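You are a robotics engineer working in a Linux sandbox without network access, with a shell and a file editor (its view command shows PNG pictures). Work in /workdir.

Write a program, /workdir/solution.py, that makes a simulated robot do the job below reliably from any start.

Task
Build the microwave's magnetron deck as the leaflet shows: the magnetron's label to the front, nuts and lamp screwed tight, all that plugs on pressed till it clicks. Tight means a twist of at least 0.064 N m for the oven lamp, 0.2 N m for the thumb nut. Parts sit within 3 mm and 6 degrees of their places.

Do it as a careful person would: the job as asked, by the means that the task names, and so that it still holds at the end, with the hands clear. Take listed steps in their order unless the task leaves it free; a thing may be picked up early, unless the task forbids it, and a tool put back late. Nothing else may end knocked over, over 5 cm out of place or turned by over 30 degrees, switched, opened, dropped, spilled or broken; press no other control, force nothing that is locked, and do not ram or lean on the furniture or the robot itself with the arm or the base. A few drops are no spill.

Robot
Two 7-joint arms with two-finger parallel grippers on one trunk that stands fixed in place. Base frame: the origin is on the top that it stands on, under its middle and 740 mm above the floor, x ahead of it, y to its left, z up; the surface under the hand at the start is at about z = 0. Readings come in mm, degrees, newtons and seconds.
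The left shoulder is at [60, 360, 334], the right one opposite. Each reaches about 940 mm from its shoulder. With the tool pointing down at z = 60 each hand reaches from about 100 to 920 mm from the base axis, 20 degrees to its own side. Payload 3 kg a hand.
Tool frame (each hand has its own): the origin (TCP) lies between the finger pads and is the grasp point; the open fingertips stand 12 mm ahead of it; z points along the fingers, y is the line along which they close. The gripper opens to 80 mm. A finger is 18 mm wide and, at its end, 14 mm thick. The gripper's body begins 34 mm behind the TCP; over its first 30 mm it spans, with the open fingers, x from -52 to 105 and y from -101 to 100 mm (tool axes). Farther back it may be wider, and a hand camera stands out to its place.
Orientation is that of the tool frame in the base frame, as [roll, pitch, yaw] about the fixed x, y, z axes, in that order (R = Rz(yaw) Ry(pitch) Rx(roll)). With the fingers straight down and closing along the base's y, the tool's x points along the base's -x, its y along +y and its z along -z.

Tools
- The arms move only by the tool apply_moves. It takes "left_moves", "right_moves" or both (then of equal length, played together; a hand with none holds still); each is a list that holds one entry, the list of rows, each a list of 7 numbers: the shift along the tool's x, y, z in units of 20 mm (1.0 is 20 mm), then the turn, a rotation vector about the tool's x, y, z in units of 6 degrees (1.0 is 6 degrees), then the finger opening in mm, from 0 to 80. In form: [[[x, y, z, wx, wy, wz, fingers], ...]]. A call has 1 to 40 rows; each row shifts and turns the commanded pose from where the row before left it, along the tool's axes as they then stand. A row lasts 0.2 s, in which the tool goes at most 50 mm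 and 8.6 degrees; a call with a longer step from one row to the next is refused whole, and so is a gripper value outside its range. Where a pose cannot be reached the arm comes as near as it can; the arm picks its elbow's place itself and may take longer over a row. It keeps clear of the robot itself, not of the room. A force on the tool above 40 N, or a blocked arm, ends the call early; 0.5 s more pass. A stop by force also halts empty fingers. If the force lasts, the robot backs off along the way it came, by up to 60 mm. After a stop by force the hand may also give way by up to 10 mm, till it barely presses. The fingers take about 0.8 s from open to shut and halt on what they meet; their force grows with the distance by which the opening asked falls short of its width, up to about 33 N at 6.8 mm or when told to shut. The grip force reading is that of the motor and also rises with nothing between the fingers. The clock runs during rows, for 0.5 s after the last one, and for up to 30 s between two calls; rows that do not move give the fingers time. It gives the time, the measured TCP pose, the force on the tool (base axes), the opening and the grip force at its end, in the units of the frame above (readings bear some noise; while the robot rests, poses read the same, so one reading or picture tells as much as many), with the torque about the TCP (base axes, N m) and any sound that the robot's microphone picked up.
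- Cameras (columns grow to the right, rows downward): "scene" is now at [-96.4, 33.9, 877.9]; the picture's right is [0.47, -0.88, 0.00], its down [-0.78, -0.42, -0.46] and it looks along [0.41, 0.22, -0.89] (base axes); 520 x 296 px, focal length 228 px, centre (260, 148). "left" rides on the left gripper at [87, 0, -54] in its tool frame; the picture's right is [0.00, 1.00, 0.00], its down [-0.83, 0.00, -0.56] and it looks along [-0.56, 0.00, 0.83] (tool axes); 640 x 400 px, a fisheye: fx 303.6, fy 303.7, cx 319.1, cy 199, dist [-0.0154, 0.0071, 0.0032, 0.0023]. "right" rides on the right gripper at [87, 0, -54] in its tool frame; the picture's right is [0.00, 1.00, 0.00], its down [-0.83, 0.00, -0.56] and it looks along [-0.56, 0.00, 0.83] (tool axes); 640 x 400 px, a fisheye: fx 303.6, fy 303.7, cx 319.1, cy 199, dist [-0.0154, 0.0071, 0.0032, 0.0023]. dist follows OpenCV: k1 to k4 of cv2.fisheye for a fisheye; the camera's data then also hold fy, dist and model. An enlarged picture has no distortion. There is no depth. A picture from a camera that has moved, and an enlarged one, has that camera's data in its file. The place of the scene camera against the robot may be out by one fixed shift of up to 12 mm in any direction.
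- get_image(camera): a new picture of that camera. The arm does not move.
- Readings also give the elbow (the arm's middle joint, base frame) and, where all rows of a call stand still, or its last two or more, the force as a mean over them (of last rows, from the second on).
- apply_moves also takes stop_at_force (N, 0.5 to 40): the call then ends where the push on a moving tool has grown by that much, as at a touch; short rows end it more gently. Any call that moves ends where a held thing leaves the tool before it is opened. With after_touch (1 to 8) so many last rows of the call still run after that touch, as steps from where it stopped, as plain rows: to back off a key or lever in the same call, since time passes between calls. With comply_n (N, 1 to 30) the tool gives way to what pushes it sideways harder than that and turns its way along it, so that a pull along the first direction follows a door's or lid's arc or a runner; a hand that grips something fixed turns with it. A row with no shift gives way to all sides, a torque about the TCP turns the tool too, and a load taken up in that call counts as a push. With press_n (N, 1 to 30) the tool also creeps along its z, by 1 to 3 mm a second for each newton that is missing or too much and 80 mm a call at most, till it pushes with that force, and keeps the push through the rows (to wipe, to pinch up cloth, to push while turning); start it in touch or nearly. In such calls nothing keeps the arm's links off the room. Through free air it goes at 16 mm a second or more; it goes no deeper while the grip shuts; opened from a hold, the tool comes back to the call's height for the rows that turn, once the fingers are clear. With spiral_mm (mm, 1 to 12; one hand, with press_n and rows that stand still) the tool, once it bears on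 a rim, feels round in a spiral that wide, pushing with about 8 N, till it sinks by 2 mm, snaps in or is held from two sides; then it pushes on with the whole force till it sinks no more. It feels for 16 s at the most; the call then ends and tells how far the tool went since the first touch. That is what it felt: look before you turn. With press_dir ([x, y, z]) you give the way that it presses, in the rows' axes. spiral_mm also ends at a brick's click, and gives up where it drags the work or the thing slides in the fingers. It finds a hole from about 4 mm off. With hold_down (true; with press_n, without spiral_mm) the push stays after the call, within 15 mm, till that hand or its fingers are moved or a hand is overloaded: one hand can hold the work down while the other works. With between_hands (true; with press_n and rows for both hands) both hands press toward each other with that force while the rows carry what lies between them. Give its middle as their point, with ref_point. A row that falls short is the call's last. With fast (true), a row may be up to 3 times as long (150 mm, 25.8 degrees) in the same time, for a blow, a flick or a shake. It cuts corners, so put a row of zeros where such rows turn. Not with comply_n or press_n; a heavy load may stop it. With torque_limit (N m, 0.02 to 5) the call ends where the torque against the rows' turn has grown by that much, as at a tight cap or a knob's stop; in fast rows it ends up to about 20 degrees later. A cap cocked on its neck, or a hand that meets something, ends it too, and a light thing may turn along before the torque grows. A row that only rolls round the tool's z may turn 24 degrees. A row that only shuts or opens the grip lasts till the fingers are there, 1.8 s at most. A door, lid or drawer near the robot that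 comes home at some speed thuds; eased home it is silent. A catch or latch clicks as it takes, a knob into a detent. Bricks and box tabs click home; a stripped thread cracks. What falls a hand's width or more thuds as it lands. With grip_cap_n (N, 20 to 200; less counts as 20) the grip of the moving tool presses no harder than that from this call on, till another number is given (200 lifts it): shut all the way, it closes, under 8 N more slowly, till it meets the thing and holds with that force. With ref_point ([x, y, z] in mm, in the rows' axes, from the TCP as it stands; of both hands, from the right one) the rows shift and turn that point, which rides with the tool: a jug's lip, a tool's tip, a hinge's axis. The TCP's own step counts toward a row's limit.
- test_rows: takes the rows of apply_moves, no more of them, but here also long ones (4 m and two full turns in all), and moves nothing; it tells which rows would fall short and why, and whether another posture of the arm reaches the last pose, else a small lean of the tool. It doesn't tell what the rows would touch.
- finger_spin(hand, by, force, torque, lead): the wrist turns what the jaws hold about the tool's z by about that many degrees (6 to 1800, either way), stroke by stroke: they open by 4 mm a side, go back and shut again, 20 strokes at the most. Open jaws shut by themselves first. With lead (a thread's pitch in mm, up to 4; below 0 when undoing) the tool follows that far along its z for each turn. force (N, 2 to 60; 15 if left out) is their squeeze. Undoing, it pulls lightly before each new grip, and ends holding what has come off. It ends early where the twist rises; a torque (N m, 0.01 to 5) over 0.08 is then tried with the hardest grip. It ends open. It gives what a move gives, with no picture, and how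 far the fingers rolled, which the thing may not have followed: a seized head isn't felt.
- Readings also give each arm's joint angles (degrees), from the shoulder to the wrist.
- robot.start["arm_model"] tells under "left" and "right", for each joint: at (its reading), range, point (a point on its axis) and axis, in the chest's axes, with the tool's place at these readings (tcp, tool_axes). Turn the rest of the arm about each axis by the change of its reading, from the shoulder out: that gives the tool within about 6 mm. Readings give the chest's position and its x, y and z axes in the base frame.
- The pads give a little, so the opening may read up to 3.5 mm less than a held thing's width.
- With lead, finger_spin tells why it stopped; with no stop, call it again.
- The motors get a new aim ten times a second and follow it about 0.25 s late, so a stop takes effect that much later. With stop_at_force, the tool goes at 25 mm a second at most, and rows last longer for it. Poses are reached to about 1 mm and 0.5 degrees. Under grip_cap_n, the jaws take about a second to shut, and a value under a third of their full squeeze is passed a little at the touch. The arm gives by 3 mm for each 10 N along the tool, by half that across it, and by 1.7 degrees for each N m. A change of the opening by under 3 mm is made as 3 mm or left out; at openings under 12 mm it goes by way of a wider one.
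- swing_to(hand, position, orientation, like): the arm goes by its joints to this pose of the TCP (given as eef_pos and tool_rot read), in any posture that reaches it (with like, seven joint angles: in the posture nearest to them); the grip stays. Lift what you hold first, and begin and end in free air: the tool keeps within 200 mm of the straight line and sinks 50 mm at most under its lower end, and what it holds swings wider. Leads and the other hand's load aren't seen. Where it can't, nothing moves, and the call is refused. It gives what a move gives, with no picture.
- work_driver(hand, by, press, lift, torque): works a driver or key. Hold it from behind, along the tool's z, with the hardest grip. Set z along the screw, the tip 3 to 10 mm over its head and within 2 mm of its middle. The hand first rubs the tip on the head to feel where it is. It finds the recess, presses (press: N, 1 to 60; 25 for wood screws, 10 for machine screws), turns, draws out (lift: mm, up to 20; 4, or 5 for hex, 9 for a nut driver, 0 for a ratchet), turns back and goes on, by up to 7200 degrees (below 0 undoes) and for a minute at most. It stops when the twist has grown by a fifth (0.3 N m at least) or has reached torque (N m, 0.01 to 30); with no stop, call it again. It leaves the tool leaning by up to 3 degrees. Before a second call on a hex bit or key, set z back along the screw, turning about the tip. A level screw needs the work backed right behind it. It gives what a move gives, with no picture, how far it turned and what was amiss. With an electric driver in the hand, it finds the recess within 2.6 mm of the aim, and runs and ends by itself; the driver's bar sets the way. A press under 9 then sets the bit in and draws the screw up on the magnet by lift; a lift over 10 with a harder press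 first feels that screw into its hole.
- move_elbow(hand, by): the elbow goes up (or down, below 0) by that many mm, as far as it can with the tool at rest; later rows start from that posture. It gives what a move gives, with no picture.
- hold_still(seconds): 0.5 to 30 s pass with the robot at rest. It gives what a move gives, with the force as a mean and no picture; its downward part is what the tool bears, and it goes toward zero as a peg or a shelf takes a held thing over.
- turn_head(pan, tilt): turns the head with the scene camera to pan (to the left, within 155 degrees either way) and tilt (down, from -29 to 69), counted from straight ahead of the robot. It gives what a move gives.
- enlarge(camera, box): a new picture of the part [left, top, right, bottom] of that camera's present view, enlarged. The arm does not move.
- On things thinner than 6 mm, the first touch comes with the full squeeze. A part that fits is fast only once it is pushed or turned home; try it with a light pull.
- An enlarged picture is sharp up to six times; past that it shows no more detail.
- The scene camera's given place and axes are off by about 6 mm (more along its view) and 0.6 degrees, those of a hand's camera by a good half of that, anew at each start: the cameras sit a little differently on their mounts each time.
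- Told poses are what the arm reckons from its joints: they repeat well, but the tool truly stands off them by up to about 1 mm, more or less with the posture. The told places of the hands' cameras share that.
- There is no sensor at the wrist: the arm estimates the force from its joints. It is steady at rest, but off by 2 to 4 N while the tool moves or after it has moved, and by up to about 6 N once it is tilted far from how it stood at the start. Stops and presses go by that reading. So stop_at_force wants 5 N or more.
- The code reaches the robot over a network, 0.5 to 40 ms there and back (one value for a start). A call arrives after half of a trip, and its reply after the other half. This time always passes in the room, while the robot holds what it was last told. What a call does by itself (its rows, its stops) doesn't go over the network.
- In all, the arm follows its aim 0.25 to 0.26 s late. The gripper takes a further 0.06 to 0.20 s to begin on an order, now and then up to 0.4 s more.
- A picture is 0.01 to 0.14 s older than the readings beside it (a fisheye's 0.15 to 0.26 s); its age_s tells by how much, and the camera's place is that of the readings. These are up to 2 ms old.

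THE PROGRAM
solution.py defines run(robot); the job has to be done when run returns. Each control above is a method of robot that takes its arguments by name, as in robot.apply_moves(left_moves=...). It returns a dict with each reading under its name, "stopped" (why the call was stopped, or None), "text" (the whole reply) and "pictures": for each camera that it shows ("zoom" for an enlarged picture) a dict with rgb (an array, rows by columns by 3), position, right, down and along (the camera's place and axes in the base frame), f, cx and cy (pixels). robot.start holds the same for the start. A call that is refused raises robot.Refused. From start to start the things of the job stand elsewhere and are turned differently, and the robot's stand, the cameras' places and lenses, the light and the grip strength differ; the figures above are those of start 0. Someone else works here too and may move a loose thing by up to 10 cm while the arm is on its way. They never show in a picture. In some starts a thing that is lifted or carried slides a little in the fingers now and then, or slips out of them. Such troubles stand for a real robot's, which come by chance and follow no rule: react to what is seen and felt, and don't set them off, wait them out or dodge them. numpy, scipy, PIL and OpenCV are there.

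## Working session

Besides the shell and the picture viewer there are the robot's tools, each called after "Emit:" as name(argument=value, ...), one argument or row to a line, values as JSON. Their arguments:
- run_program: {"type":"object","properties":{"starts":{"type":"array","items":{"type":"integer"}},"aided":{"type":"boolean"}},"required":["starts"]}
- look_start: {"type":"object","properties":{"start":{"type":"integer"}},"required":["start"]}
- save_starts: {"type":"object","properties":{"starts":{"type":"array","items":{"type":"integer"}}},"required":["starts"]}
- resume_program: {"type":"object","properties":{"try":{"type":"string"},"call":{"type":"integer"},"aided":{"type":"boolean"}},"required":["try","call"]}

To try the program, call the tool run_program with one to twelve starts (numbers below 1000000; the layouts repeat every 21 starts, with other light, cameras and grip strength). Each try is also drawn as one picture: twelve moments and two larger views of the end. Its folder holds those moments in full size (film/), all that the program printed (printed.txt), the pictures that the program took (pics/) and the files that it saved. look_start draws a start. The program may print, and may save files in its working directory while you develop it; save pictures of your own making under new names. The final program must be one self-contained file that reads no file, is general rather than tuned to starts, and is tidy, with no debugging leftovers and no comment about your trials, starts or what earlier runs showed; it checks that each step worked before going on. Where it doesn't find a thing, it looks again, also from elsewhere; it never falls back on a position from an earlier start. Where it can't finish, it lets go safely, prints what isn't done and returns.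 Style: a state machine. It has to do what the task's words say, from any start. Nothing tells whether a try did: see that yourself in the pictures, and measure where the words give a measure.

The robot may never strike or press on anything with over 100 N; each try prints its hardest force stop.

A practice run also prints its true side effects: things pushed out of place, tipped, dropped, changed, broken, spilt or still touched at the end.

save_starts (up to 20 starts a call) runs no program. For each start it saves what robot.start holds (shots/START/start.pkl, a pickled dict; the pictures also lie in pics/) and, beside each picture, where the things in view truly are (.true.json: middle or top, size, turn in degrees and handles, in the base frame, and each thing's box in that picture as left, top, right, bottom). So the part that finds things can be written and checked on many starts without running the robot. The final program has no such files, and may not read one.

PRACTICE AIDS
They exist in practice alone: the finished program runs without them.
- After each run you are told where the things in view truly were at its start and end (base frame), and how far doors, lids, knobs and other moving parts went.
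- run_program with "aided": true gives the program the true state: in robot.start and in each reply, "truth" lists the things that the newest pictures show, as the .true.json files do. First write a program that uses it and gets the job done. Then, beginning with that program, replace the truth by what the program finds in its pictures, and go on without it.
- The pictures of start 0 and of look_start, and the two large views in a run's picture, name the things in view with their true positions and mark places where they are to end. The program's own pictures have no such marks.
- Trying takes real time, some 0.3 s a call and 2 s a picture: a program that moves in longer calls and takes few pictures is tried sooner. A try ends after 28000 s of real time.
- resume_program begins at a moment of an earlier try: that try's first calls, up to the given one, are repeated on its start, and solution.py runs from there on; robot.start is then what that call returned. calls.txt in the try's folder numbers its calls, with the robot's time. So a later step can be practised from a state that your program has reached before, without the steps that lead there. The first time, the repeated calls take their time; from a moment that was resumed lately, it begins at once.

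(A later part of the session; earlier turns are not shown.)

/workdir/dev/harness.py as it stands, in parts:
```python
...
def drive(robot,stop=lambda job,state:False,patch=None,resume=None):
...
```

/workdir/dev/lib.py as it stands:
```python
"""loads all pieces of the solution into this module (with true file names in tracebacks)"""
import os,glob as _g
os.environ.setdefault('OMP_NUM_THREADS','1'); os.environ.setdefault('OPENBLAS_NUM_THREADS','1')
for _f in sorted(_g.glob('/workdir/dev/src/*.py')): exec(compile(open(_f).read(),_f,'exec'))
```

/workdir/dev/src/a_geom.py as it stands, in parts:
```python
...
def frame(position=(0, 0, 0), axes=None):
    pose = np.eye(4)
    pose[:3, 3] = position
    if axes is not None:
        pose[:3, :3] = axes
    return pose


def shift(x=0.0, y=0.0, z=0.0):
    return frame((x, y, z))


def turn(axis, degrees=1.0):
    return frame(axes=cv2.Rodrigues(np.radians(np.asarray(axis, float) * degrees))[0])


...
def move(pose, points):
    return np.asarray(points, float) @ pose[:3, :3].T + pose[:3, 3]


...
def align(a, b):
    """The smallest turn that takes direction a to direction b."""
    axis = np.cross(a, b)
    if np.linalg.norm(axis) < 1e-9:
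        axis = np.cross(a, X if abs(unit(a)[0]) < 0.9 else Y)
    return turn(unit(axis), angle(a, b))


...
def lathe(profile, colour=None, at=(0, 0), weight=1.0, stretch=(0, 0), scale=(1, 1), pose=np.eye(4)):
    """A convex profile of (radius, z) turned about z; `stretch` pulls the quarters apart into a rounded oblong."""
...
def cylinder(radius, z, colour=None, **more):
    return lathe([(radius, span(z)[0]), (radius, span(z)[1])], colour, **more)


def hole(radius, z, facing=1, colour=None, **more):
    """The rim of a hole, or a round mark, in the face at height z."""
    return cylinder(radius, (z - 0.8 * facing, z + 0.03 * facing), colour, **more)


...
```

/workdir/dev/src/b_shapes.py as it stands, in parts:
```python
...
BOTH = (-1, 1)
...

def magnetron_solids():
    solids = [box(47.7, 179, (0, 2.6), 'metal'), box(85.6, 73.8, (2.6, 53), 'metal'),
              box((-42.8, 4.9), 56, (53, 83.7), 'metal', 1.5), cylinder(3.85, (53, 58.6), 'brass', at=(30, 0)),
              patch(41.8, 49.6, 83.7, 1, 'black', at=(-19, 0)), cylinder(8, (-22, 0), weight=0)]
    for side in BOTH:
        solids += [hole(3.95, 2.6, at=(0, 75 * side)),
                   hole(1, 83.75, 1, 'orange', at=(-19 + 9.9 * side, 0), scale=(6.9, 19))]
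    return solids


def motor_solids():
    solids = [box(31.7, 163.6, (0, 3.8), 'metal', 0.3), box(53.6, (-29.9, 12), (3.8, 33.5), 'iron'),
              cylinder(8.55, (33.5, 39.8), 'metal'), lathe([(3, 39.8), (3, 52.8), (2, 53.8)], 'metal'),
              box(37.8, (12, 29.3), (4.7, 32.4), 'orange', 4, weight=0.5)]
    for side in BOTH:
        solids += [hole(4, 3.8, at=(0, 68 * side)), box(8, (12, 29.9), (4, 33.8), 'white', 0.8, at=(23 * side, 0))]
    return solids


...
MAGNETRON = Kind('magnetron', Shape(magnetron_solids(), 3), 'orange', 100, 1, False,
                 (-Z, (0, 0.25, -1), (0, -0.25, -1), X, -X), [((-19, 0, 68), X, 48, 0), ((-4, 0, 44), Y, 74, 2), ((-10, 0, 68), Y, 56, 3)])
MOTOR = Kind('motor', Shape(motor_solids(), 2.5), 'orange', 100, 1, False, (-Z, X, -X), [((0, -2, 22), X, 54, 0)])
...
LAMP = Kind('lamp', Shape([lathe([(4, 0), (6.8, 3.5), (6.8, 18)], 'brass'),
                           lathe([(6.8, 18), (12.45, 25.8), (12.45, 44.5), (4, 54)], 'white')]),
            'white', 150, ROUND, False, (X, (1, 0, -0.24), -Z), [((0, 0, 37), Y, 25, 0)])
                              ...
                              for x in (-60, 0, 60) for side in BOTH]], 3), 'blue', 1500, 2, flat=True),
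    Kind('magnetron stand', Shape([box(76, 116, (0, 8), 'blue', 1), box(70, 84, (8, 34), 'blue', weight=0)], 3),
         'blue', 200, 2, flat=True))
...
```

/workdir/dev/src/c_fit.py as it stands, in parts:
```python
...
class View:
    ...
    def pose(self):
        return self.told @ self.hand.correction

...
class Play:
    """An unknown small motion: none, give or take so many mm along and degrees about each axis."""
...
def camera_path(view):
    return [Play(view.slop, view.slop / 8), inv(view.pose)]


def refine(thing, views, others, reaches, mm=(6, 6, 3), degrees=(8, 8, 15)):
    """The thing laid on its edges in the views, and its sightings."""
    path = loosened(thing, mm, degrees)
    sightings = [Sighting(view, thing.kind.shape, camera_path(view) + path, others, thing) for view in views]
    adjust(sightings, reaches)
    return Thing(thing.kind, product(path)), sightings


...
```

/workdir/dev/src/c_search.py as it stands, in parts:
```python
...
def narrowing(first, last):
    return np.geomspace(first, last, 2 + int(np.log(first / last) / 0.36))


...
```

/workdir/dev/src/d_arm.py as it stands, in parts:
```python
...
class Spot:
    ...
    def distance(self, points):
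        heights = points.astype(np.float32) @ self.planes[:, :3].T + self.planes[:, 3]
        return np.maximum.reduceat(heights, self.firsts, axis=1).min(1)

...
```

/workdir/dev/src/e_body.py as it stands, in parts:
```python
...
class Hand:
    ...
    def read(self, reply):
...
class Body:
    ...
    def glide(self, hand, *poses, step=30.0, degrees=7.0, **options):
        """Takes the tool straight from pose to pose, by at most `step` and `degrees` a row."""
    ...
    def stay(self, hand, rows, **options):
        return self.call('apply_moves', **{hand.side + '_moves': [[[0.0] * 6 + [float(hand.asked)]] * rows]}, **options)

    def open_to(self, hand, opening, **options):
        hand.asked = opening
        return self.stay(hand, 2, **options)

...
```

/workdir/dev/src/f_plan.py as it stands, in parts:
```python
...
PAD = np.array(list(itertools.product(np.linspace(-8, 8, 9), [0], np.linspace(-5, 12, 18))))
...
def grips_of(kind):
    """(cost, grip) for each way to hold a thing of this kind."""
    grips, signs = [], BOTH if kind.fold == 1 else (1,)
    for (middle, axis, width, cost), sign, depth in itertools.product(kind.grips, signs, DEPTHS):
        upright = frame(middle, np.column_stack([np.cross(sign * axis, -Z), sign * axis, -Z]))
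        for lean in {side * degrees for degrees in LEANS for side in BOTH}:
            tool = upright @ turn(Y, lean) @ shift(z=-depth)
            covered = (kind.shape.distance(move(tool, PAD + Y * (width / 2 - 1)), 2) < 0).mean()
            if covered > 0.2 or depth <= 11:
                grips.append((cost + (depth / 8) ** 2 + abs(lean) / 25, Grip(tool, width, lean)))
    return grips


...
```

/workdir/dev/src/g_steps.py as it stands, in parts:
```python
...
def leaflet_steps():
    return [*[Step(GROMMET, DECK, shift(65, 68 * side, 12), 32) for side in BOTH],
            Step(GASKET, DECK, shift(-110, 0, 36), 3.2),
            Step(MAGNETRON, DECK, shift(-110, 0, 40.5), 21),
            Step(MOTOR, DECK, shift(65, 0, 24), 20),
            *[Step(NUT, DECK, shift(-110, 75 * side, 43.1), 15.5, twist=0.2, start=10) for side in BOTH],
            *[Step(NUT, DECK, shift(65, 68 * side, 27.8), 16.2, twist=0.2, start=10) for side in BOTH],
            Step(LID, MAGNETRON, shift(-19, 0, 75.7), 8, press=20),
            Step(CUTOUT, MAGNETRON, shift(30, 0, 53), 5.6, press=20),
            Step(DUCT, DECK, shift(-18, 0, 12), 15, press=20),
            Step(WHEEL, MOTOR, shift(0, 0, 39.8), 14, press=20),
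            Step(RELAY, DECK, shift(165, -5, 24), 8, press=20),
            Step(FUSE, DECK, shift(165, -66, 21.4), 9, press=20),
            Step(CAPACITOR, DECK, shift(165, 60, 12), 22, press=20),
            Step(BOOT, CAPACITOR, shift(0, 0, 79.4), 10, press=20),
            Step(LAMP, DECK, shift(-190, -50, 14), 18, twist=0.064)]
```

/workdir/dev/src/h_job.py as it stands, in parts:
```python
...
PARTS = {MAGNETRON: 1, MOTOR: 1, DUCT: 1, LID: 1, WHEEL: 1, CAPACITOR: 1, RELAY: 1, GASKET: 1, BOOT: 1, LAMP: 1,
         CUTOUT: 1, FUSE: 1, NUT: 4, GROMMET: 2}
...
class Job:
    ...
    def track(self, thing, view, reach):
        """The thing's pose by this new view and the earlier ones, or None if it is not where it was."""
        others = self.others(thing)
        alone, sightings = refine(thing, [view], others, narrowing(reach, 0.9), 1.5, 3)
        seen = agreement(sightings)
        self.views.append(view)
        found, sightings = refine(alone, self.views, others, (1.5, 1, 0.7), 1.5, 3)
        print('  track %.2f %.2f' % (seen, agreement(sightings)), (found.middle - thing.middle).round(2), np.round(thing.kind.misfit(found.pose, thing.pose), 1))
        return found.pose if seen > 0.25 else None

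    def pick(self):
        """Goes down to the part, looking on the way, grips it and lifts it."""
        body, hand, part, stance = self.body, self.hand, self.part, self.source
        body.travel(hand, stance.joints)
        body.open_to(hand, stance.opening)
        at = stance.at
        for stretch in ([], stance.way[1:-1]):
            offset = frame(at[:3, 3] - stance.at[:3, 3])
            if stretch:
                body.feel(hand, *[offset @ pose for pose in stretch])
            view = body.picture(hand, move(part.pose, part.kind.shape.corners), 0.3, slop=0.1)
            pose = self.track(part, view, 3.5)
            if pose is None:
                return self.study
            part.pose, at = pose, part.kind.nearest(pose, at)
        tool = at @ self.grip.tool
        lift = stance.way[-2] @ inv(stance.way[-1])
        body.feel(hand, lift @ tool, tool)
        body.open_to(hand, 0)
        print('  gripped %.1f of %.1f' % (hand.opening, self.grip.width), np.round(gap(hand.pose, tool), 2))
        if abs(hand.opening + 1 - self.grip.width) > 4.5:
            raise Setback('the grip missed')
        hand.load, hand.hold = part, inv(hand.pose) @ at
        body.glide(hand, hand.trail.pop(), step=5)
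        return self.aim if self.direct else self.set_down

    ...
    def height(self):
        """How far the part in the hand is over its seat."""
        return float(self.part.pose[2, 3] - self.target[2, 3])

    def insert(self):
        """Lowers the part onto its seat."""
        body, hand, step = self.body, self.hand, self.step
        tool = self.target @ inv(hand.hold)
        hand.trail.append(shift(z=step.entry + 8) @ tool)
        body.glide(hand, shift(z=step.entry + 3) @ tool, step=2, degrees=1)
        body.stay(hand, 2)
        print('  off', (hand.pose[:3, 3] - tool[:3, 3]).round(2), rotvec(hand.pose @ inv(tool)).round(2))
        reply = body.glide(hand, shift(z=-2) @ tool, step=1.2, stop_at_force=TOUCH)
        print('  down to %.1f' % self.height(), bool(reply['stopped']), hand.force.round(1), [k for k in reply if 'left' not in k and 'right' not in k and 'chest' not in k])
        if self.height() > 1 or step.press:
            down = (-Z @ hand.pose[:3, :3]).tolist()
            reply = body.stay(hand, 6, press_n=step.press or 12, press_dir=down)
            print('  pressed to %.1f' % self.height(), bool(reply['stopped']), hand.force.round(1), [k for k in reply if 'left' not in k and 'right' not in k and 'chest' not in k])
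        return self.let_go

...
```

View /tmp/m.png

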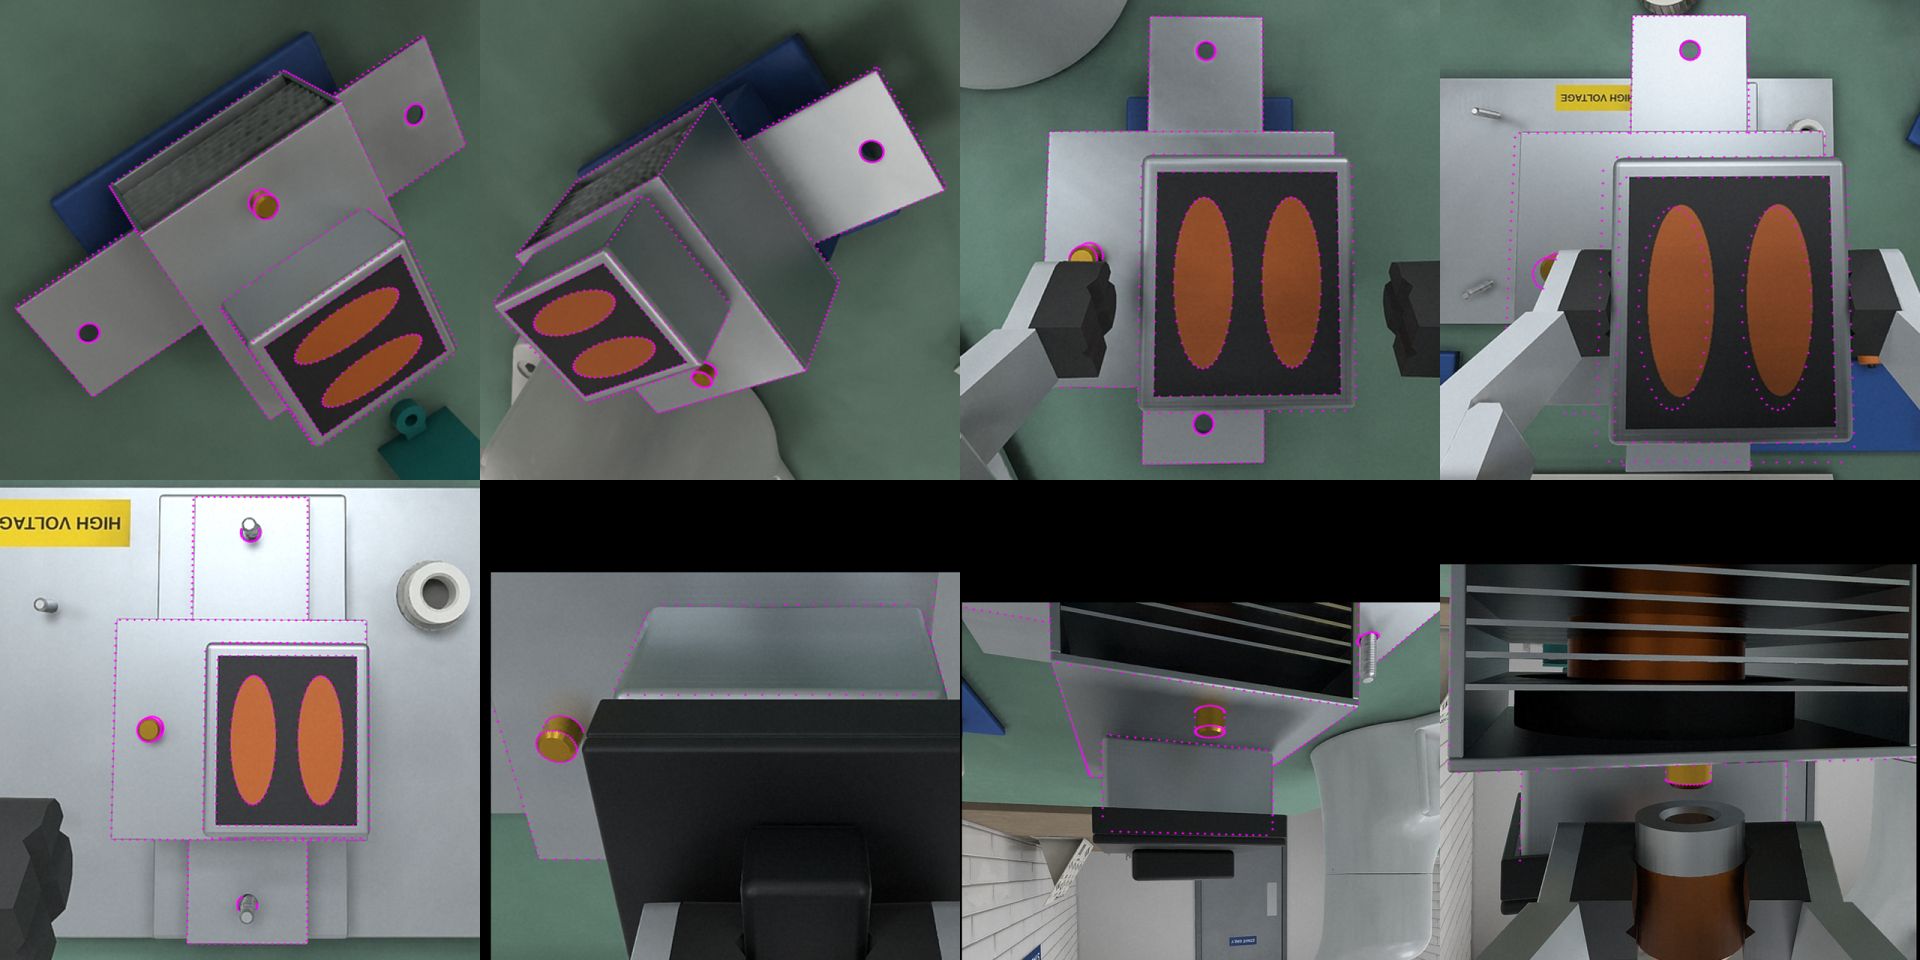

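```bash
cd /workdir/dev; python3 - <<'E'
s=open('src/b_shapes.py').read()
old=s[s.index("def magnetron_solids"):s.index("def motor_solids")]
new='''def magnetron_solids():
    solids = [box(47.7, 179.6, (0, 3), 'metal'), box(85.6, 73.6, (3, 55), 'metal'),
              box(49.7, 58, (55, 85.2), 'metal', 1.5, at=(-16, 0)), patch(41.9, 49.9, 85.3, 1, 'black', at=(-16, 0)),
              lathe([(4, 55), (4, 60), (3.2, 61)], 'brass', at=(30, 0)), cylinder(8, (-20, 0), weight=0)]
    for side in BOTH:
        solids += [hole(4, 3, at=(0, 75 * side)),
                   hole(1, 85.4, 1, 'orange', at=(-16 + 10 * side, 0), scale=(6.8, 19))]
    return solids


'''
s=s.replace(old,new)
s=s.replace("[((-19, 0, 68), X, 48, 0), ((-4, 0, 44), Y, 74, 2), ((-10, 0, 68), Y, 56, 3)]","[((-16, 0, 71), X, 50, 0), ((-4, 0, 45), Y, 74, 2), ((-8, 0, 71), Y, 58, 1)]")
s=s.replace("box(70, 84, (8, 34), 'blue', weight=0)","box(70, 84, (8, 32.5), 'blue', weight=0)")
open('src/b_shapes.py','w').write(s)
s=open('src/g_steps.py').read()
s=s.replace("shift(-110, 0, 40.5), 21","shift(-110, 0, 40.3), 20").replace("shift(-19, 0, 75.7), 8","shift(-16, 0, 77), 8").replace("shift(30, 0, 53), 5.6","shift(30, 0, 55), 6").replace("75 * side, 43.1), 15.5","75 * side, 43.3), 15.3")
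open('src/g_steps.py','w').write(s)
s=open('src/f_plan.py').read()
s=s.replace("""            covered = (kind.shape.distance(move(tool, PAD + Y * (width / 2 - 1)), 2) < 0).mean()
            if covered > 0.2 or depth <= 11:""","""            covered, blocked = (max((kind.shape.distance(move(tool, PAD + Y * side * y), 2) < 0).mean() for side in BOTH)
                                for y in (width / 2 - 1, width / 2 + 1.5))
            if not blocked and (covered > 0.2 or depth <= 11):""")
open('src/f_plan.py','w').write(s)
s=open('src/h_job.py').read()
s=s.replace("""        self.views.append(view)
        found, sightings = refine(alone, self.views, others, (1.5, 1, 0.7), 1.5, 3)""","""        for earlier in self.views:
            earlier.slop = max(earlier.slop, 0.4 if earlier.hand is view.hand else 3.0)
        self.views.append(view)
        found, sightings = refine(alone, self.views, others, narrowing(reach, 0.7), 1.5, 2)""")
s=s.replace("""        alone, sightings = refine(thing, [view], others, narrowing(reach, 0.9), 1.5, 3)""","""        alone, sightings = refine(thing, [view], others, narrowing(reach, 0.9), (3, 3, 1), 0.5)""")
s=s.replace("""        hand.load, hand.hold = part, inv(hand.pose) @ at
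""","""        hold = inv(hand.pose) @ at
        seated = hold @ self.grip.tool
        hand.load, hand.hold = part, shift(y=-seated[1, 3]) @ align(seated[:3, 1], Y) @ hold
""")
s=s.replace("[k for k in reply if 'left' not in k and 'right' not in k and 'chest' not in k])","reply.get('heard'))")
s=s.replace("""            print('  pressed to %.1f' % self.height(), bool(reply['stopped']), hand.force.round(1), reply.get('heard'))
""","""            print('  pressed to %.1f' % self.height(), bool(reply['stopped']), hand.force.round(1), reply.get('heard'))
            if step.press and not reply.get('heard'):
                reply = body.stay(hand, 8, press_n=30, press_dir=down)
                print('  pressed to %.1f' % self.height(), bool(reply['stopped']), hand.force.round(1), reply.get('heard'))
""")
open('src/h_job.py','w').write(s)
s=open('src/c_fit.py').read()
s=s.replace("return [Play(view.slop, view.slop / 8), inv(view.pose)]","return [Play(view.slop, min(view.slop / 8, 0.1)), inv(view.pose)]")
open('src/c_fit.py','w').write(s)
E
python3 -c "
from lib import *
for k in PARTS: print(k.name,len(grips_of(k)),end='; ')"
cat > /workdir/solution.py <<'E'
import sys,os; sys.path.insert(0,'/workdir/dev')
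import harness
from lib import *
def spin(j):
    b,h=j.body,j.hand; lamp=j.step.kind is LAMP
    axis=frame(j.part.pose[:3,3]); n=3 if lamp else 5
    if lamp: b.open_to(h,0,grip_cap_n=20)
    for k in range(14):
        p0=h.pose; z0=j.height(); rot=lambda a:axis@turn(Z,-a)@inv(axis)@p0
        for part in range(3):
            p=h.pose; r=b.glide(h,*[axis@turn(Z,-a*6)@inv(axis)@p for a in range(1,n+1)],press_n=4,press_dir=(-Z@p[:3,:3]).tolist(),torque_limit=.08 if lamp else .25)
            print('   z %.2f turned %.0f'%(j.height(),gap(p0,h.pose)[1]),h.force,h.torque,r['stopped'],r.get('heard'))
            if r['stopped']: break
        if r['stopped']: break
        a=gap(p0,h.pose)[1]; b.open_to(h,j.grip.width+7); p=h.pose
        b.glide(h,*[axis@turn(Z,x)@inv(axis)@p for x in np.linspace(0,a,10)[1:]],degrees=8); b.open_to(h,0)
    return j.let_go
def run(robot):
    k=int(os.getcwd().split('start')[-1])
    order={1:[0,1,4,7],5:[2,3,9,10,17],13:[11,14,15,16,13],2:[17,13,15,16,14,11]}[k]
    def patch(j):
        j.steps=[j.steps[i] for i in order]; ins=j.insert
        def insert():
            s=ins()
            return spin(j) if j.step.twist else s
        j.insert=insert
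    harness.drive(robot,patch=patch)
E
```

```text
magnetron 1004; motor 348; duct 270; lid 222; wheel 149; capacitor 1044; relay 348; gasket 116; boot 330; lamp 121; cutout 118; fuse 146; nut 116; grommet 116; 
```

Emit:
run_program(
  starts=[1,5,13,2],
  aided=true,
)

```text
start 1: the program ran to its end; ended at 98 s after 69 calls; force stops 0; side effects: none; picture: runs/014_start1/film.png
truly, at the start (base frame, mm): magnetron deck middle [310.0, 58.0, 30.0], turned -94.0 degrees; mesh gasket middle [478.0, 170.0, 19.0], turned -90.0 degrees; magnetron middle [237.0, 381.0, 54.0], turned 84.0 degrees; fan motor middle [321.0, -233.0, 27.0], turned -89.0 degrees; air duct middle [376.0, 514.0, 50.0], turned -159.0 degrees; capacitor middle [572.0, -273.0, 45.0], turned -161.0 degrees; thumb nut middle [259.0, -324.0, 16.0], turned -94.0 degrees; thumb nut middle [236.0, -378.0, 16.0], turned -124.0 degrees; thumb nut middle [318.0, -328.0, 16.0], turned -94.0 degrees; thumb nut middle [314.0, -384.0, 16.0], turned -94.0 degrees; thermal cutout middle [556.0, 458.0, 10.0], turned -16.0 degrees; filter box lid middle [478.0, 245.0, 20.0], turned -90.0 degrees; cartridge fuse middle [479.0, -135.0, 21.0], turned -90.0 degrees; power relay middle [491.0, -185.0, 22.0], turned 37.0 degrees; terminal boot middle [472.0, 24.0, 10.0], turned 83.0 degrees; oven lamp middle [461.0, 345.0, 20.0], turned -62.0 degrees
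truly, at the end (base frame, mm): magnetron deck middle [310.0, 58.0, 30.0], turned -94.0 degrees; mesh gasket middle [478.0, 170.0, 19.0], turned -90.0 degrees; magnetron middle [237.0, 381.0, 54.0], turned 84.0 degrees; fan motor middle [321.0, -233.0, 27.0], turned -89.0 degrees; air duct middle [376.0, 514.0, 50.0], turned -159.0 degrees; capacitor middle [572.0, -273.0, 45.0], turned -161.0 degrees; rubber grommet middle [127.0, -119.0, 6.0], turned 56.0 degrees; rubber grommet middle [82.0, -165.0, 6.0], turned -154.0 degrees; thumb nut middle [259.0, -324.0, 16.0], turned -94.0 degrees; thumb nut middle [236.0, -378.0, 16.0], turned -124.0 degrees; thermal cutout middle [556.0, 458.0, 10.0], turned -16.0 degrees; filter box lid middle [478.0, 245.0, 20.0], turned -90.0 degrees; cartridge fuse middle [479.0, -135.0, 21.0], turned -90.0 degrees; power relay middle [491.0, -185.0, 22.0], turned 37.0 degrees; terminal boot middle [472.0, 24.0, 10.0], turned 83.0 degrees; oven lamp middle [461.0, 345.0, 20.0], turned -62.0 degrees

start 5: the program ran to its end; ended at 100 s after 69 calls; force stops 0; side effects: none; picture: runs/014_start5/film.png
truly, at the start (base frame, mm): magnetron deck middle [313.0, 50.0, 30.0], turned -90.0 degrees; mesh gasket middle [478.0, 170.0, 19.0], turned -90.0 degrees; magnetron middle [231.0, 391.0, 65.0], turned -118.0 degrees; fan motor middle [72.0, -180.0, 27.0], turned -49.0 degrees; air duct middle [309.0, 577.0, 50.0], turned -31.0 degrees; capacitor middle [448.0, -417.0, 45.0], turned 23.0 degrees; thumb nut middle [244.0, -322.0, 16.0], turned -85.0 degrees; thumb nut middle [249.0, -378.0, 16.0], turned -85.0 degrees; thumb nut middle [308.0, -326.0, 16.0], turned 113.0 degrees; thumb nut middle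 [309.0, -372.0, 16.0], turned -85.0 degrees; thermal cutout middle [432.0, 289.0, 14.0], turned -178.0 degrees; filter box lid middle [579.0, 406.0, 12.0], turned -39.0 degrees; blower wheel middle [129.0, 125.0, 14.0], turned -13.0 degrees; cartridge fuse middle [471.0, -139.0, 21.0], turned -92.0 degrees; power relay middle [467.0, -25.0, 18.0], turned 109.0 degrees; terminal boot middle [401.0, -239.0, 10.0], turned 111.0 degrees
truly, at the end (base frame, mm): magnetron deck middle [313.0, 50.0, 30.0], turned -90.0 degrees; mesh gasket middle [478.0, 170.0, 19.0], turned -90.0 degrees; magnetron middle [231.0, 391.0, 65.0], turned -118.0 degrees; fan motor middle [72.0, -180.0, 27.0], turned -49.0 degrees; air duct middle [309.0, 577.0, 50.0], turned -31.0 degrees; capacitor middle [448.0, -417.0, 45.0], turned 23.0 degrees; thumb nut middle [244.0, -322.0, 16.0], turned -85.0 degrees; thumb nut middle [249.0, -378.0, 16.0], turned -85.0 degrees; thumb nut middle [308.0, -326.0, 16.0], turned 113.0 degrees; thumb nut middle [309.0, -372.0, 16.0], turned -85.0 degrees; thermal cutout middle [432.0, 289.0, 14.0], turned -178.0 degrees; filter box lid middle [579.0, 406.0, 12.0], turned -39.0 degrees; blower wheel middle [129.0, 125.0, 14.0], turned -13.0 degrees; cartridge fuse middle [471.0, -139.0, 21.0], turned -92.0 degrees; power relay middle [467.0, -25.0, 18.0], turned 109.0 degrees; terminal boot middle [401.0, -239.0, 10.0], turned 111.0 degrees

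start 13: the program ran to its end; ended at 102 s after 69 calls; force stops 0; side effects: none; picture: runs/014_start13/film.png
truly, at the start (base frame, mm): magnetron deck middle [315.0, 56.0, 30.0], turned -91.0 degrees; mesh gasket middle [478.0, 170.0, 19.0], turned -90.0 degrees; magnetron middle [318.0, 344.0, 65.0], turned -85.0 degrees; fan motor middle [606.0, -269.0, 27.0], turned -167.0 degrees; air duct middle [437.0, 543.0, 50.0], turned -108.0 degrees; rubber grommet middle [415.0, -388.0, 6.0], turned -75.0 degrees; rubber grommet middle [517.0, -385.0, 6.0], turned 84.0 degrees; thumb nut middle [245.0, -292.0, 16.0], turned -106.0 degrees; thumb nut middle [230.0, -346.0, 16.0], turned -106.0 degrees; thumb nut middle [303.0, -308.0, 16.0], turned -106.0 degrees; thumb nut middle [287.0, -362.0, 16.0], turned -106.0 degrees; thermal cutout middle [571.0, 401.0, 10.0], turned -60.0 degrees; filter box lid middle [255.0, 481.0, 12.0], turned -103.0 degrees; blower wheel middle [61.0, 125.0, 14.0], turned 54.0 degrees; cartridge fuse middle [479.0, -135.0, 21.0], turned -90.0 degrees; power relay middle [401.0, -253.0, 14.0], turned 33.0 degrees
truly, at the end (base frame, mm): magnetron deck middle [315.0, 56.0, 30.0], turned -91.0 degrees; mesh gasket middle [478.0, 170.0, 19.0], turned -90.0 degrees; magnetron middle [318.0, 344.0, 65.0], turned -85.0 degrees; fan motor middle [606.0, -269.0, 27.0], turned -167.0 degrees; air duct middle [437.0, 543.0, 50.0], turned -108.0 degrees; thumb nut middle [245.0, -292.0, 16.0], turned -106.0 degrees; thumb nut middle [230.0, -346.0, 16.0], turned -106.0 degrees; thumb nut middle [303.0, -308.0, 16.0], turned -106.0 degrees; thumb nut middle [287.0, -362.0, 16.0], turned -106.0 degrees; thermal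 cutout middle [571.0, 401.0, 10.0], turned -60.0 degrees; filter box lid middle [255.0, 481.0, 12.0], turned -103.0 degrees; blower wheel middle [61.0, 125.0, 14.0], turned 54.0 degrees; cartridge fuse middle [479.0, -135.0, 21.0], turned -90.0 degrees; power relay middle [401.0, -253.0, 14.0], turned 33.0 degrees; terminal boot middle [296.0, -206.0, 10.0], turned -124.0 degrees; oven lamp middle [478.0, 370.0, 35.0], turned -90.0 degrees

start 2: the program ran to its end; ended at 101 s after 70 calls; force stops 0; side effects: none; picture: runs/014_start2/film.png
truly, at the start (base frame, mm): magnetron deck middle [261.0, 49.0, 30.0], turned -87.0 degrees; mesh gasket middle [474.0, 173.0, 19.0], turned -90.0 degrees; magnetron middle [281.0, 342.0, 65.0], turned -97.0 degrees; fan motor middle [181.0, -223.0, 27.0], turned 97.0 degrees; air duct middle [303.0, 458.0, 50.0], turned -110.0 degrees; capacitor middle [431.0, -325.0, 45.0], turned -67.0 degrees; rubber grommet middle [483.0, -421.0, 6.0], turned -3.0 degrees; thumb nut middle [299.0, -311.0, 16.0], turned -88.0 degrees; thumb nut middle [301.0, -367.0, 16.0], turned -88.0 degrees; thumb nut middle [359.0, -309.0, 16.0], turned -88.0 degrees; thumb nut middle [342.0, -384.0, 16.0], turned 169.0 degrees; thermal cutout middle [407.0, 88.0, 10.0], turned -55.0 degrees; filter box lid middle [474.0, 248.0, 20.0], turned -90.0 degrees; blower wheel middle [473.0, 508.0, 14.0], turned -106.0 degrees; cartridge fuse middle [456.0, -100.0, 21.0], turned -86.0 degrees; power relay middle [507.0, -313.0, 14.0], turned -155.0 degrees
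truly, at the end (base frame, mm): magnetron deck middle [261.0, 49.0, 30.0], turned -87.0 degrees; mesh gasket middle [474.0, 173.0, 19.0], turned -90.0 degrees; magnetron middle [281.0, 342.0, 65.0], turned -97.0 degrees; fan motor middle [181.0, -223.0, 27.0], turned 97.0 degrees; air duct middle [303.0, 458.0, 50.0], turned -110.0 degrees; capacitor middle [431.0, -325.0, 45.0], turned -67.0 degrees; rubber grommet middle [38.0, -176.0, 6.0], turned -88.0 degrees; rubber grommet middle [483.0, -421.0, 6.0], turned -3.0 degrees; thermal cutout middle [407.0, 88.0, 10.0], turned -55.0 degrees; filter box lid middle [474.0, 248.0, 20.0], turned -90.0 degrees; blower wheel middle [473.0, 508.0, 14.0], turned -106.0 degrees; cartridge fuse middle [456.0, -100.0, 21.0], turned -86.0 degrees; power relay middle [507.0, -313.0, 14.0], turned -155.0 degrees; terminal boot middle [399.0, 139.0, 10.0], turned -83.0 degrees; oven lamp middle [491.0, 393.0, 20.0], turned -14.0 degrees; leaflet middle [627.0, 50.0, 133.0], turned -90.0 degrees
```

```bash
cd /workdir; tail -12 runs/014_start1/log.txt
```

```text
rise -1  t=0.00 real 0 cpu 0
survey -1  t=3.80 real 3 cpu 0
  [v1]  [v2]  [v3]  [v4]  [v5]  [v6]  [v7]  [v8]  [v9]  [v10]  [v11]  [v12]  [v13]  [v14]  [v15]  [v16]  [v17]  [v18]Traceback (most recent call last):
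  File "/workdir/dev/harness.py", line 62, in drive
    dump(dict(state=name,things=b.things,active=b.active,job={k:v for k,v in vars(job).items() if k!='body'}|({'views':[]} if name in('choose','study') else {}),hands={h.side:{k:getattr(h,k) for k in('correction','mat','asked','load','hold','trail')} for h in b.hands}),'ck/%03d_%s_%.2f.pkl'%(n,name,clock[0]))
    ~~~~^^^^^^^^^^^^^^^^^^^^^^^^^^^^^^^^^^^^^^^^^^^^^^^^^^^^^^^^^^^^^^^^^^^^^^^^^^^^^^^^^^^^^^^^^^^^^^^^^^^^^^^^^^^^^^^^^^^^^^^^^^^^^^^^^^^^^^^^^^^^^^^^^^^^^^^^^^^^^^^^^^^^^^^^^^^^^^^^^^^^^^^^^^^^^^^^^^^^^^^^^^^^^^^^^^^^^^^^^^^^^^^^^^^^^^^^^^^^^^^^^^^^^^^^^^^^^^^^^^^^^^^^^^^^^^^^^^^^^^^^^^^^^^^^^^^^^^^^^^^^^^
  File "/workdir/dev/harness.py", line 13, in dump
    with open(f,'wb') as h: P(h).dump(o)
                            ~~~~~~~~~^^^
AttributeError: Can't get local object 'run.<locals>.patch.<locals>.insert'
end t=97.90 real 155 cpu 21
```

```bash
cd /workdir/dev; sed -i "s/for k,v in vars(job).items() if k!='body'}/for k,v in vars(job).items() if k!='body' and not callable(v)}/" harness.py; rm -rf ../runs/014_*/ck ../runs/014_*/pics; python3 -c "import harness"; df -h /workdir | tail -1; du -sh ../runs/013_start5
```

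```text
/dev/vda        252G  3.1G   79G   4% /
197M	../runs/013_start5
```

Emit:
run_program(
  starts=[1,5,13,2],
  aided=true,
)

```text
start 1: the program ran to its end; ended at 383 s after 246 calls; force stops 0; side effects: none; picture: runs/015_start1/film.png
truly, at the start (base frame, mm): magnetron deck middle [310.0, 58.0, 30.0], turned -94.0 degrees; mesh gasket middle [478.0, 170.0, 19.0], turned -90.0 degrees; magnetron middle [237.0, 381.0, 54.0], turned 84.0 degrees; fan motor middle [321.0, -233.0, 27.0], turned -89.0 degrees; air duct middle [376.0, 514.0, 50.0], turned -159.0 degrees; capacitor middle [572.0, -273.0, 45.0], turned -161.0 degrees; thumb nut middle [259.0, -324.0, 16.0], turned -94.0 degrees; thumb nut middle [236.0, -378.0, 16.0], turned -124.0 degrees; thumb nut middle [318.0, -328.0, 16.0], turned -94.0 degrees; thumb nut middle [314.0, -384.0, 16.0], turned -94.0 degrees; thermal cutout middle [556.0, 458.0, 10.0], turned -16.0 degrees; filter box lid middle [478.0, 245.0, 20.0], turned -90.0 degrees; cartridge fuse middle [479.0, -135.0, 21.0], turned -90.0 degrees; power relay middle [491.0, -185.0, 22.0], turned 37.0 degrees; terminal boot middle [472.0, 24.0, 10.0], turned 83.0 degrees; oven lamp middle [461.0, 345.0, 20.0], turned -62.0 degrees
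truly, at the end (base frame, mm): magnetron deck middle [310.0, 58.0, 30.0], turned -94.0 degrees; mesh gasket middle [478.0, 170.0, 19.0], turned -90.0 degrees; magnetron middle [237.0, 381.0, 54.0], turned 84.0 degrees; fan motor middle [307.0, -7.0, 51.0], turned -94.0 degrees; air duct middle [376.0, 514.0, 50.0], turned -159.0 degrees; capacitor middle [572.0, -273.0, 45.0], turned -161.0 degrees; rubber grommet middle [238.0, -2.0, 18.0], turned 112.0 degrees; thumb nut middle [238.0, -2.0, 39.0], turned -117.0 degrees; thumb nut middle [236.0, -378.0, 16.0], turned -124.0 degrees; thermal cutout middle [556.0, 458.0, 10.0], turned -16.0 degrees; filter box lid middle [478.0, 245.0, 20.0], turned -90.0 degrees; cartridge fuse middle [479.0, -135.0, 21.0], turned -90.0 degrees; power relay middle [491.0, -185.0, 22.0], turned 37.0 degrees; terminal boot middle [472.0, 24.0, 10.0], turned 83.0 degrees; oven lamp middle [461.0, 345.0, 20.0], turned -62.0 degrees; parts board middle [478.0, -180.0, 11.0], turned -90.0 degrees

start 5: the program ran to its end; ended at 438 s after 278 calls; force stops 0; side effects: none; picture: runs/015_start5/film.png
truly, at the start (base frame, mm): magnetron deck middle [313.0, 50.0, 30.0], turned -90.0 degrees; mesh gasket middle [478.0, 170.0, 19.0], turned -90.0 degrees; magnetron middle [231.0, 391.0, 65.0], turned -118.0 degrees; fan motor middle [72.0, -180.0, 27.0], turned -49.0 degrees; air duct middle [309.0, 577.0, 50.0], turned -31.0 degrees; capacitor middle [448.0, -417.0, 45.0], turned 23.0 degrees; thumb nut middle [244.0, -322.0, 16.0], turned -85.0 degrees; thumb nut middle [249.0, -378.0, 16.0], turned -85.0 degrees; thumb nut middle [308.0, -326.0, 16.0], turned 113.0 degrees; thumb nut middle [309.0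, -372.0, 16.0], turned -85.0 degrees; thermal cutout middle [432.0, 289.0, 14.0], turned -178.0 degrees; filter box lid middle [579.0, 406.0, 12.0], turned -39.0 degrees; blower wheel middle [129.0, 125.0, 14.0], turned -13.0 degrees; cartridge fuse middle [471.0, -139.0, 21.0], turned -92.0 degrees; power relay middle [467.0, -25.0, 18.0], turned 109.0 degrees; terminal boot middle [401.0, -239.0, 10.0], turned 111.0 degrees
truly, at the end (base frame, mm): magnetron deck middle [313.0, 50.0, 30.0], turned -90.0 degrees; mesh gasket middle [312.0, 160.0, 38.0], turned -60.0 degrees; magnetron middle [313.0, 160.0, 73.0], turned -90.0 degrees; fan motor middle [72.0, -180.0, 27.0], turned -49.0 degrees; air duct middle [309.0, 577.0, 50.0], turned -31.0 degrees; capacitor middle [448.0, -417.0, 45.0], turned 23.0 degrees; rubber grommet middle [382.0, -379.0, 6.0], turned 142.0 degrees; thermal cutout middle [313.0, 130.0, 108.0], turned -89.0 degrees; filter box lid middle [314.0, 176.0, 129.0], turned -91.0 degrees; blower wheel middle [129.0, 125.0, 14.0], turned -13.0 degrees; cartridge fuse middle [471.0, -139.0, 21.0], turned -92.0 degrees; power relay middle [467.0, -25.0, 18.0], turned 109.0 degrees; terminal boot middle [401.0, -239.0, 10.0], turned 111.0 degrees; oven lamp middle [263.0, 240.0, 51.0], turned 179.0 degrees; magnetron stand middle [231.0, 391.0, 16.0], turned -118.0 degrees; parts board middle [478.0, 270.0, 11.0], turned -90.0 degrees

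start 13: the program ran to its end; ended at 150 s after 86 calls; force stops 0; side effects: mag duct is still touched; picture: runs/015_start13/film.png
truly, at the start (base frame, mm): magnetron deck middle [315.0, 56.0, 30.0], turned -91.0 degrees; mesh gasket middle [478.0, 170.0, 19.0], turned -90.0 degrees; magnetron middle [318.0, 344.0, 65.0], turned -85.0 degrees; fan motor middle [606.0, -269.0, 27.0], turned -167.0 degrees; air duct middle [437.0, 543.0, 50.0], turned -108.0 degrees; rubber grommet middle [415.0, -388.0, 6.0], turned -75.0 degrees; rubber grommet middle [517.0, -385.0, 6.0], turned 84.0 degrees; thumb nut middle [245.0, -292.0, 16.0], turned -106.0 degrees; thumb nut middle [230.0, -346.0, 16.0], turned -106.0 degrees; thumb nut middle [303.0, -308.0, 16.0], turned -106.0 degrees; thumb nut middle [287.0, -362.0, 16.0], turned -106.0 degrees; thermal cutout middle [571.0, 401.0, 10.0], turned -60.0 degrees; filter box lid middle [255.0, 481.0, 12.0], turned -103.0 degrees; blower wheel middle [61.0, 125.0, 14.0], turned 54.0 degrees; cartridge fuse middle [479.0, -135.0, 21.0], turned -90.0 degrees; power relay middle [401.0, -253.0, 14.0], turned 33.0 degrees
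truly, at the end (base frame, mm): magnetron deck middle [315.0, 56.0, 30.0], turned -91.0 degrees; mesh gasket middle [478.0, 170.0, 19.0], turned -90.0 degrees; magnetron middle [318.0, 344.0, 65.0], turned -85.0 degrees; fan motor middle [606.0, -269.0, 27.0], turned -167.0 degrees; air duct middle [437.0, 544.0, 50.0], turned -108.0 degrees; thumb nut middle [245.0, -292.0, 16.0], turned -106.0 degrees; thumb nut middle [230.0, -346.0, 16.0], turned -106.0 degrees; thumb nut middle [303.0, -308.0, 16.0], turned -106.0 degrees; thumb nut middle [287.0, -362.0, 16.0], turned -106.0 degrees; thermal cutout middle [571.0, 401.0, 10.0], turned -60.0 degrees; filter box lid middle [255.0, 481.0, 12.0], turned -103.0 degrees; blower wheel middle [61.0, 125.0, 14.0], turned 54.0 degrees; cartridge fuse middle [479.0, -135.0, 21.0], turned -90.0 degrees; power relay middle [401.0, -253.0, 14.0], turned 33.0 degrees; terminal boot middle [296.0, -206.0, 10.0], turned -124.0 degrees; oven lamp middle [478.0, 370.0, 35.0], turned -90.0 degrees

start 2: the program ran to its end; ended at 141 s after 85 calls; force stops 0; side effects: mag board l is still touched; picture: runs/015_start2/film.png
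truly, at the start (base frame, mm): magnetron deck middle [261.0, 49.0, 30.0], turned -87.0 degrees; mesh gasket middle [474.0, 173.0, 19.0], turned -90.0 degrees; magnetron middle [281.0, 342.0, 65.0], turned -97.0 degrees; fan motor middle [181.0, -223.0, 27.0], turned 97.0 degrees; air duct middle [303.0, 458.0, 50.0], turned -110.0 degrees; capacitor middle [431.0, -325.0, 45.0], turned -67.0 degrees; rubber grommet middle [483.0, -421.0, 6.0], turned -3.0 degrees; thumb nut middle [299.0, -311.0, 16.0], turned -88.0 degrees; thumb nut middle [301.0, -367.0, 16.0], turned -88.0 degrees; thumb nut middle [359.0, -309.0, 16.0], turned -88.0 degrees; thumb nut middle [342.0, -384.0, 16.0], turned 169.0 degrees; thermal cutout middle [407.0, 88.0, 10.0], turned -55.0 degrees; filter box lid middle [474.0, 248.0, 20.0], turned -90.0 degrees; blower wheel middle [473.0, 508.0, 14.0], turned -106.0 degrees; cartridge fuse middle [456.0, -100.0, 21.0], turned -86.0 degrees; power relay middle [507.0, -313.0, 14.0], turned -155.0 degrees
truly, at the end (base frame, mm): magnetron deck middle [261.0, 49.0, 30.0], turned -87.0 degrees; mesh gasket middle [474.0, 173.0, 19.0], turned -90.0 degrees; magnetron middle [281.0, 342.0, 65.0], turned -97.0 degrees; fan motor middle [181.0, -223.0, 27.0], turned 97.0 degrees; air duct middle [303.0, 458.0, 50.0], turned -110.0 degrees; capacitor middle [431.0, -325.0, 45.0], turned -67.0 degrees; rubber grommet middle [483.0, -421.0, 6.0], turned -3.0 degrees; thermal cutout middle [407.0, 88.0, 10.0], turned -55.0 degrees; filter box lid middle [474.0, 248.0, 19.0], turned -90.0 degrees; blower wheel middle [473.0, 508.0, 14.0], turned -106.0 degrees; cartridge fuse middle [456.0, -100.0, 21.0], turned -86.0 degrees; power relay middle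 [507.0, -313.0, 14.0], turned -155.0 degrees; terminal boot middle [399.0, 139.0, 10.0], turned -83.0 degrees; oven lamp middle [491.0, 392.0, 20.0], turned -75.0 degrees; parts board middle [474.0, 273.0, 11.0], turned -90.0 degrees; magnetron stand middle [281.0, 342.0, 16.0], turned -97.0 degrees
```

```bash
cd /workdir; cat > dev/lg.sh <<'E'
#!/bin/bash
# lg.sh RUN [from-pattern]: compact log
for d in /workdir/runs/$1*; do echo "== $d"; sed -n "/${2:-study}/,\$p" $d/log.txt | sed 's/ *\[v[0-9]*\]//g; s/ real .*//' | grep -v "^plan\|^pick\|^aim\|^let_go\|^insert\|^check\|^Traceback\|^  File\|^    [a-z~ ]" | tr -s ' ' | cut -c1-${3:-170}; done
E
chmod +x dev/lg.sh; dev/lg.sh 015_start1/ "study 3" 230; dev/lg.sh 015_start5 "study 1" 230;  dev/lg.sh 015_start13;  dev/lg.sh 015_start2
```

```text
== /workdir/runs/015_start1/calls.txt
== /workdir/runs/015_start1/ck
== /workdir/runs/015_start1/film
== /workdir/runs/015_start1/film.png
== /workdir/runs/015_start1/hands.pkl
== /workdir/runs/015_start1/lens.pkl
== /workdir/runs/015_start1/log.txt
== /workdir/runs/015_start1/pics
== /workdir/runs/015_start1/printed.txt
== /workdir/runs/015_start1/solution.py
== /workdir/runs/015_start1/texts.txt
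== /workdir/runs/015_start1/v
== /workdir/runs/015_start5
study 1 magnetron t=177.10
 study 0.54 [1.7 0. ] [231. 390. 64.]
 plan 8.7 left lean 39 width 50 direct True
 track 0.75 0.64 [ 0.78 -0.45 -0.13] [0.9 0. ]
 track 0.70 0.65 [ 0.27 0.09 -0.14] [0.3 0. ]
 gripped 50.0 of 50.0 [0.51 0.09]
 in hand 0.61 [ 0.38 -0.27 0.11 -0.02 -0.03 -0.06]
 base 0.76 [ 0.33 -0.06 0.34] [ 0.07 -0.01 -0.01]
 in hand 0.62 [-0.27 -0.11 0.04 -0.17 0.05 -0.12]
 base 0.72 [0.31 0. 0.5 ] [ 0.1 -0.05 0. ]
 off [-0.6 0.3 22.77] [-0.35 -0. 0.42]
 down to -0.7 True [ 0.3 0.4 -4.3] None
 check 0.64 [-0.9 0.9 -0.4] [ 0.1 0.3 -0.4]
study 2 lid t=251.30
 study 0.63 [1.1 1.3] [579. 405. 13.]
 plan 6.3 left lean 0 width 16 direct True
 track 0.71 0.62 [-0.75 -0.16 -0.65] [1. 0.3]
 track 0.68 0.63 [0.24 0.16 0.09] [0.3 0.1]
 gripped 15.1 of 16.0 [0.56 0.37]
 in hand 0.68 [-0.22 -0.26 -0.23 0.61 -0.41 -0.05]
 base 0.53 [ 0.48 -0.14 0.27] [-0.37 0. 0.14]
 in hand 0.74 [-0.25 -0.01 -0.3 0. 0.17 -0.03]
 base 0.48 [ 0.6 -0.07 0.3 ] [ 0.03 -0.25 0.16]
 off [ 0.21 -0.14 10.78] [ 0.03 -0.07 0.34]
 down to 1.2 True [0.7 0. 2.4] None
 pressed to 0.1 False [-5.9 4.1 22.4] snap
 check 0.72 [ 0. 0.1 -0.2] [-0.1 -0.2 -0.3]
study 3 cutout t=306.60
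 study 0.48 [4.2 7.5] [432. 287. 9.]
 plan 8.9 left lean 58 width 19 direct True
 track 0.50 0.62 [-0.02 -0.32 -0.4 ] [0.5 3. ]
 track 0.72 0.63 [-0.09 -0.04 0.24] [0.3 0.3]
 gripped 18.2 of 19.0 [0.7 0.16]
 in hand 0.67 [-0.25 0.63 0.1 0.31 -0.91 0.84]
 base 0.00 [-0. 0. 0.] [-0. -0. -0.]
 in hand 0.68 [-0.09 -0.45 -0.16 -0.32 0.47 -0.73]
 base 0.83 [0.97 0.4 0.68] [-0.3 0.23 0.16]
 off [-0.12 -0.56 8.74] [ 0.16 -0.16 0.17]
 down to 0.1 True [1.7 0.5 2.9] None
 pressed to -1.6 False [ 0.5 -1.5 19.7] snap
 check 0.71 [-0. 0.1 -1.1] [ 0.2 -0.2 0. ]
study 4 lamp t=367.80
 study 0.55 [0.8 0.6] [478. 369. 36.]
 plan 6.2 right lean -16 width 25 direct True
 track 0.68 0.65 [-1.24 1.54 0.38] [2. 0.2]
 track 0.50 0.59 [-0.36 0.02 0.11] [0.4 0.2]
 gripped 23.6 of 25.0 [0.3 0.39]
 in hand 0.32 [-0.05 0.18 0.19 1.46 -0.04 -0.5 ]
 base 0.48 [0.01 1.11 0.55] [-0.04 0.05 0.02]
 in hand 0.36 [ 0.42 0.31 0.08 -0.18 0.24 -0.04]
 base 0.44 [-0.15 1.41 0.63] [-0.03 0.04 -0.01]
 off [ 0.43 -0.19 20.83] [ 0.03 -0.28 -0.14]
 down to 10.1 True [-0.6 -2.1 4.3] None
 pressed to 10.1 False [-1.3 -7.4 11.2] None
 z 9.93 turned 18 [ 1.5 -1.3 2.8] [-0.1 0.26 0.08] None None
 z 9.83 turned 31 [-1.4 -1.4 2.9] [ 0.04 -0.09 0.16] stopped in row 3 (right hand): the torque grew by the amount asked; the commanded pose is now the measured one None
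 check 0.51 [ 0.1 -1.8 11.1] [-2.6 -0.1 -0. ]
finish -1 t=438.30
end t=438.30
== /workdir/runs/015_start13
study 0 duct t=100.50
 study 0.29 [0.9 0.8] [438. 543. 48.]
 plan 5.1 left lean 0 width 32 direct True
 track 0.36 0.30 [ 0.45 -0. -0.77] [0.9 0.3]
 track 0.39 0.30 [ 0. 0.28 -0.67] [0.7 0.1]
 gripped 42.8 of 32.0 [0.55 0.45]
SETBACK the grip missed
lib.Setback: the grip missed
end t=150.00
== /workdir/runs/015_start2
study 0 lamp t=98.30
 study 0.64 [1.2 1.7] [490. 392. 21.]
 plan 13.5 left lean -51 width 25 direct False
 track 0.66 0.63 [-0.06 0.24 0.05] [0.3 0. ]
 track 0.66 0.63 [ 0.12 0.05 -0.1 ] [0.2 0. ]
SETBACK the hand met something
lib.Setback: the hand met something
end t=141.00sed: can't read /workdir/runs/015_start1/calls.txt/log.txt: Not a directory
sed: can't read /workdir/runs/015_start1/ck/log.txt: No such file or directory
sed: can't read /workdir/runs/015_start1/film/log.txt: No such file or directory
sed: can't read /workdir/runs/015_start1/film.png/log.txt: Not a directory
sed: can't read /workdir/runs/015_start1/hands.pkl/log.txt: Not a directory
sed: can't read /workdir/runs/015_start1/lens.pkl/log.txt: Not a directory
sed: can't read /workdir/runs/015_start1/log.txt/log.txt: Not a directory
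sed: can't read /workdir/runs/015_start1/pics/log.txt: No such file or directory
sed: can't read /workdir/runs/015_start1/printed.txt/log.txt: Not a directory
sed: can't read /workdir/runs/015_start1/solution.py/log.txt: Not a directory
sed: can't read /workdir/runs/015_start1/texts.txt/log.txt: Not a directory
sed: can't read /workdir/runs/015_start1/v/log.txt: No such file or directory
```

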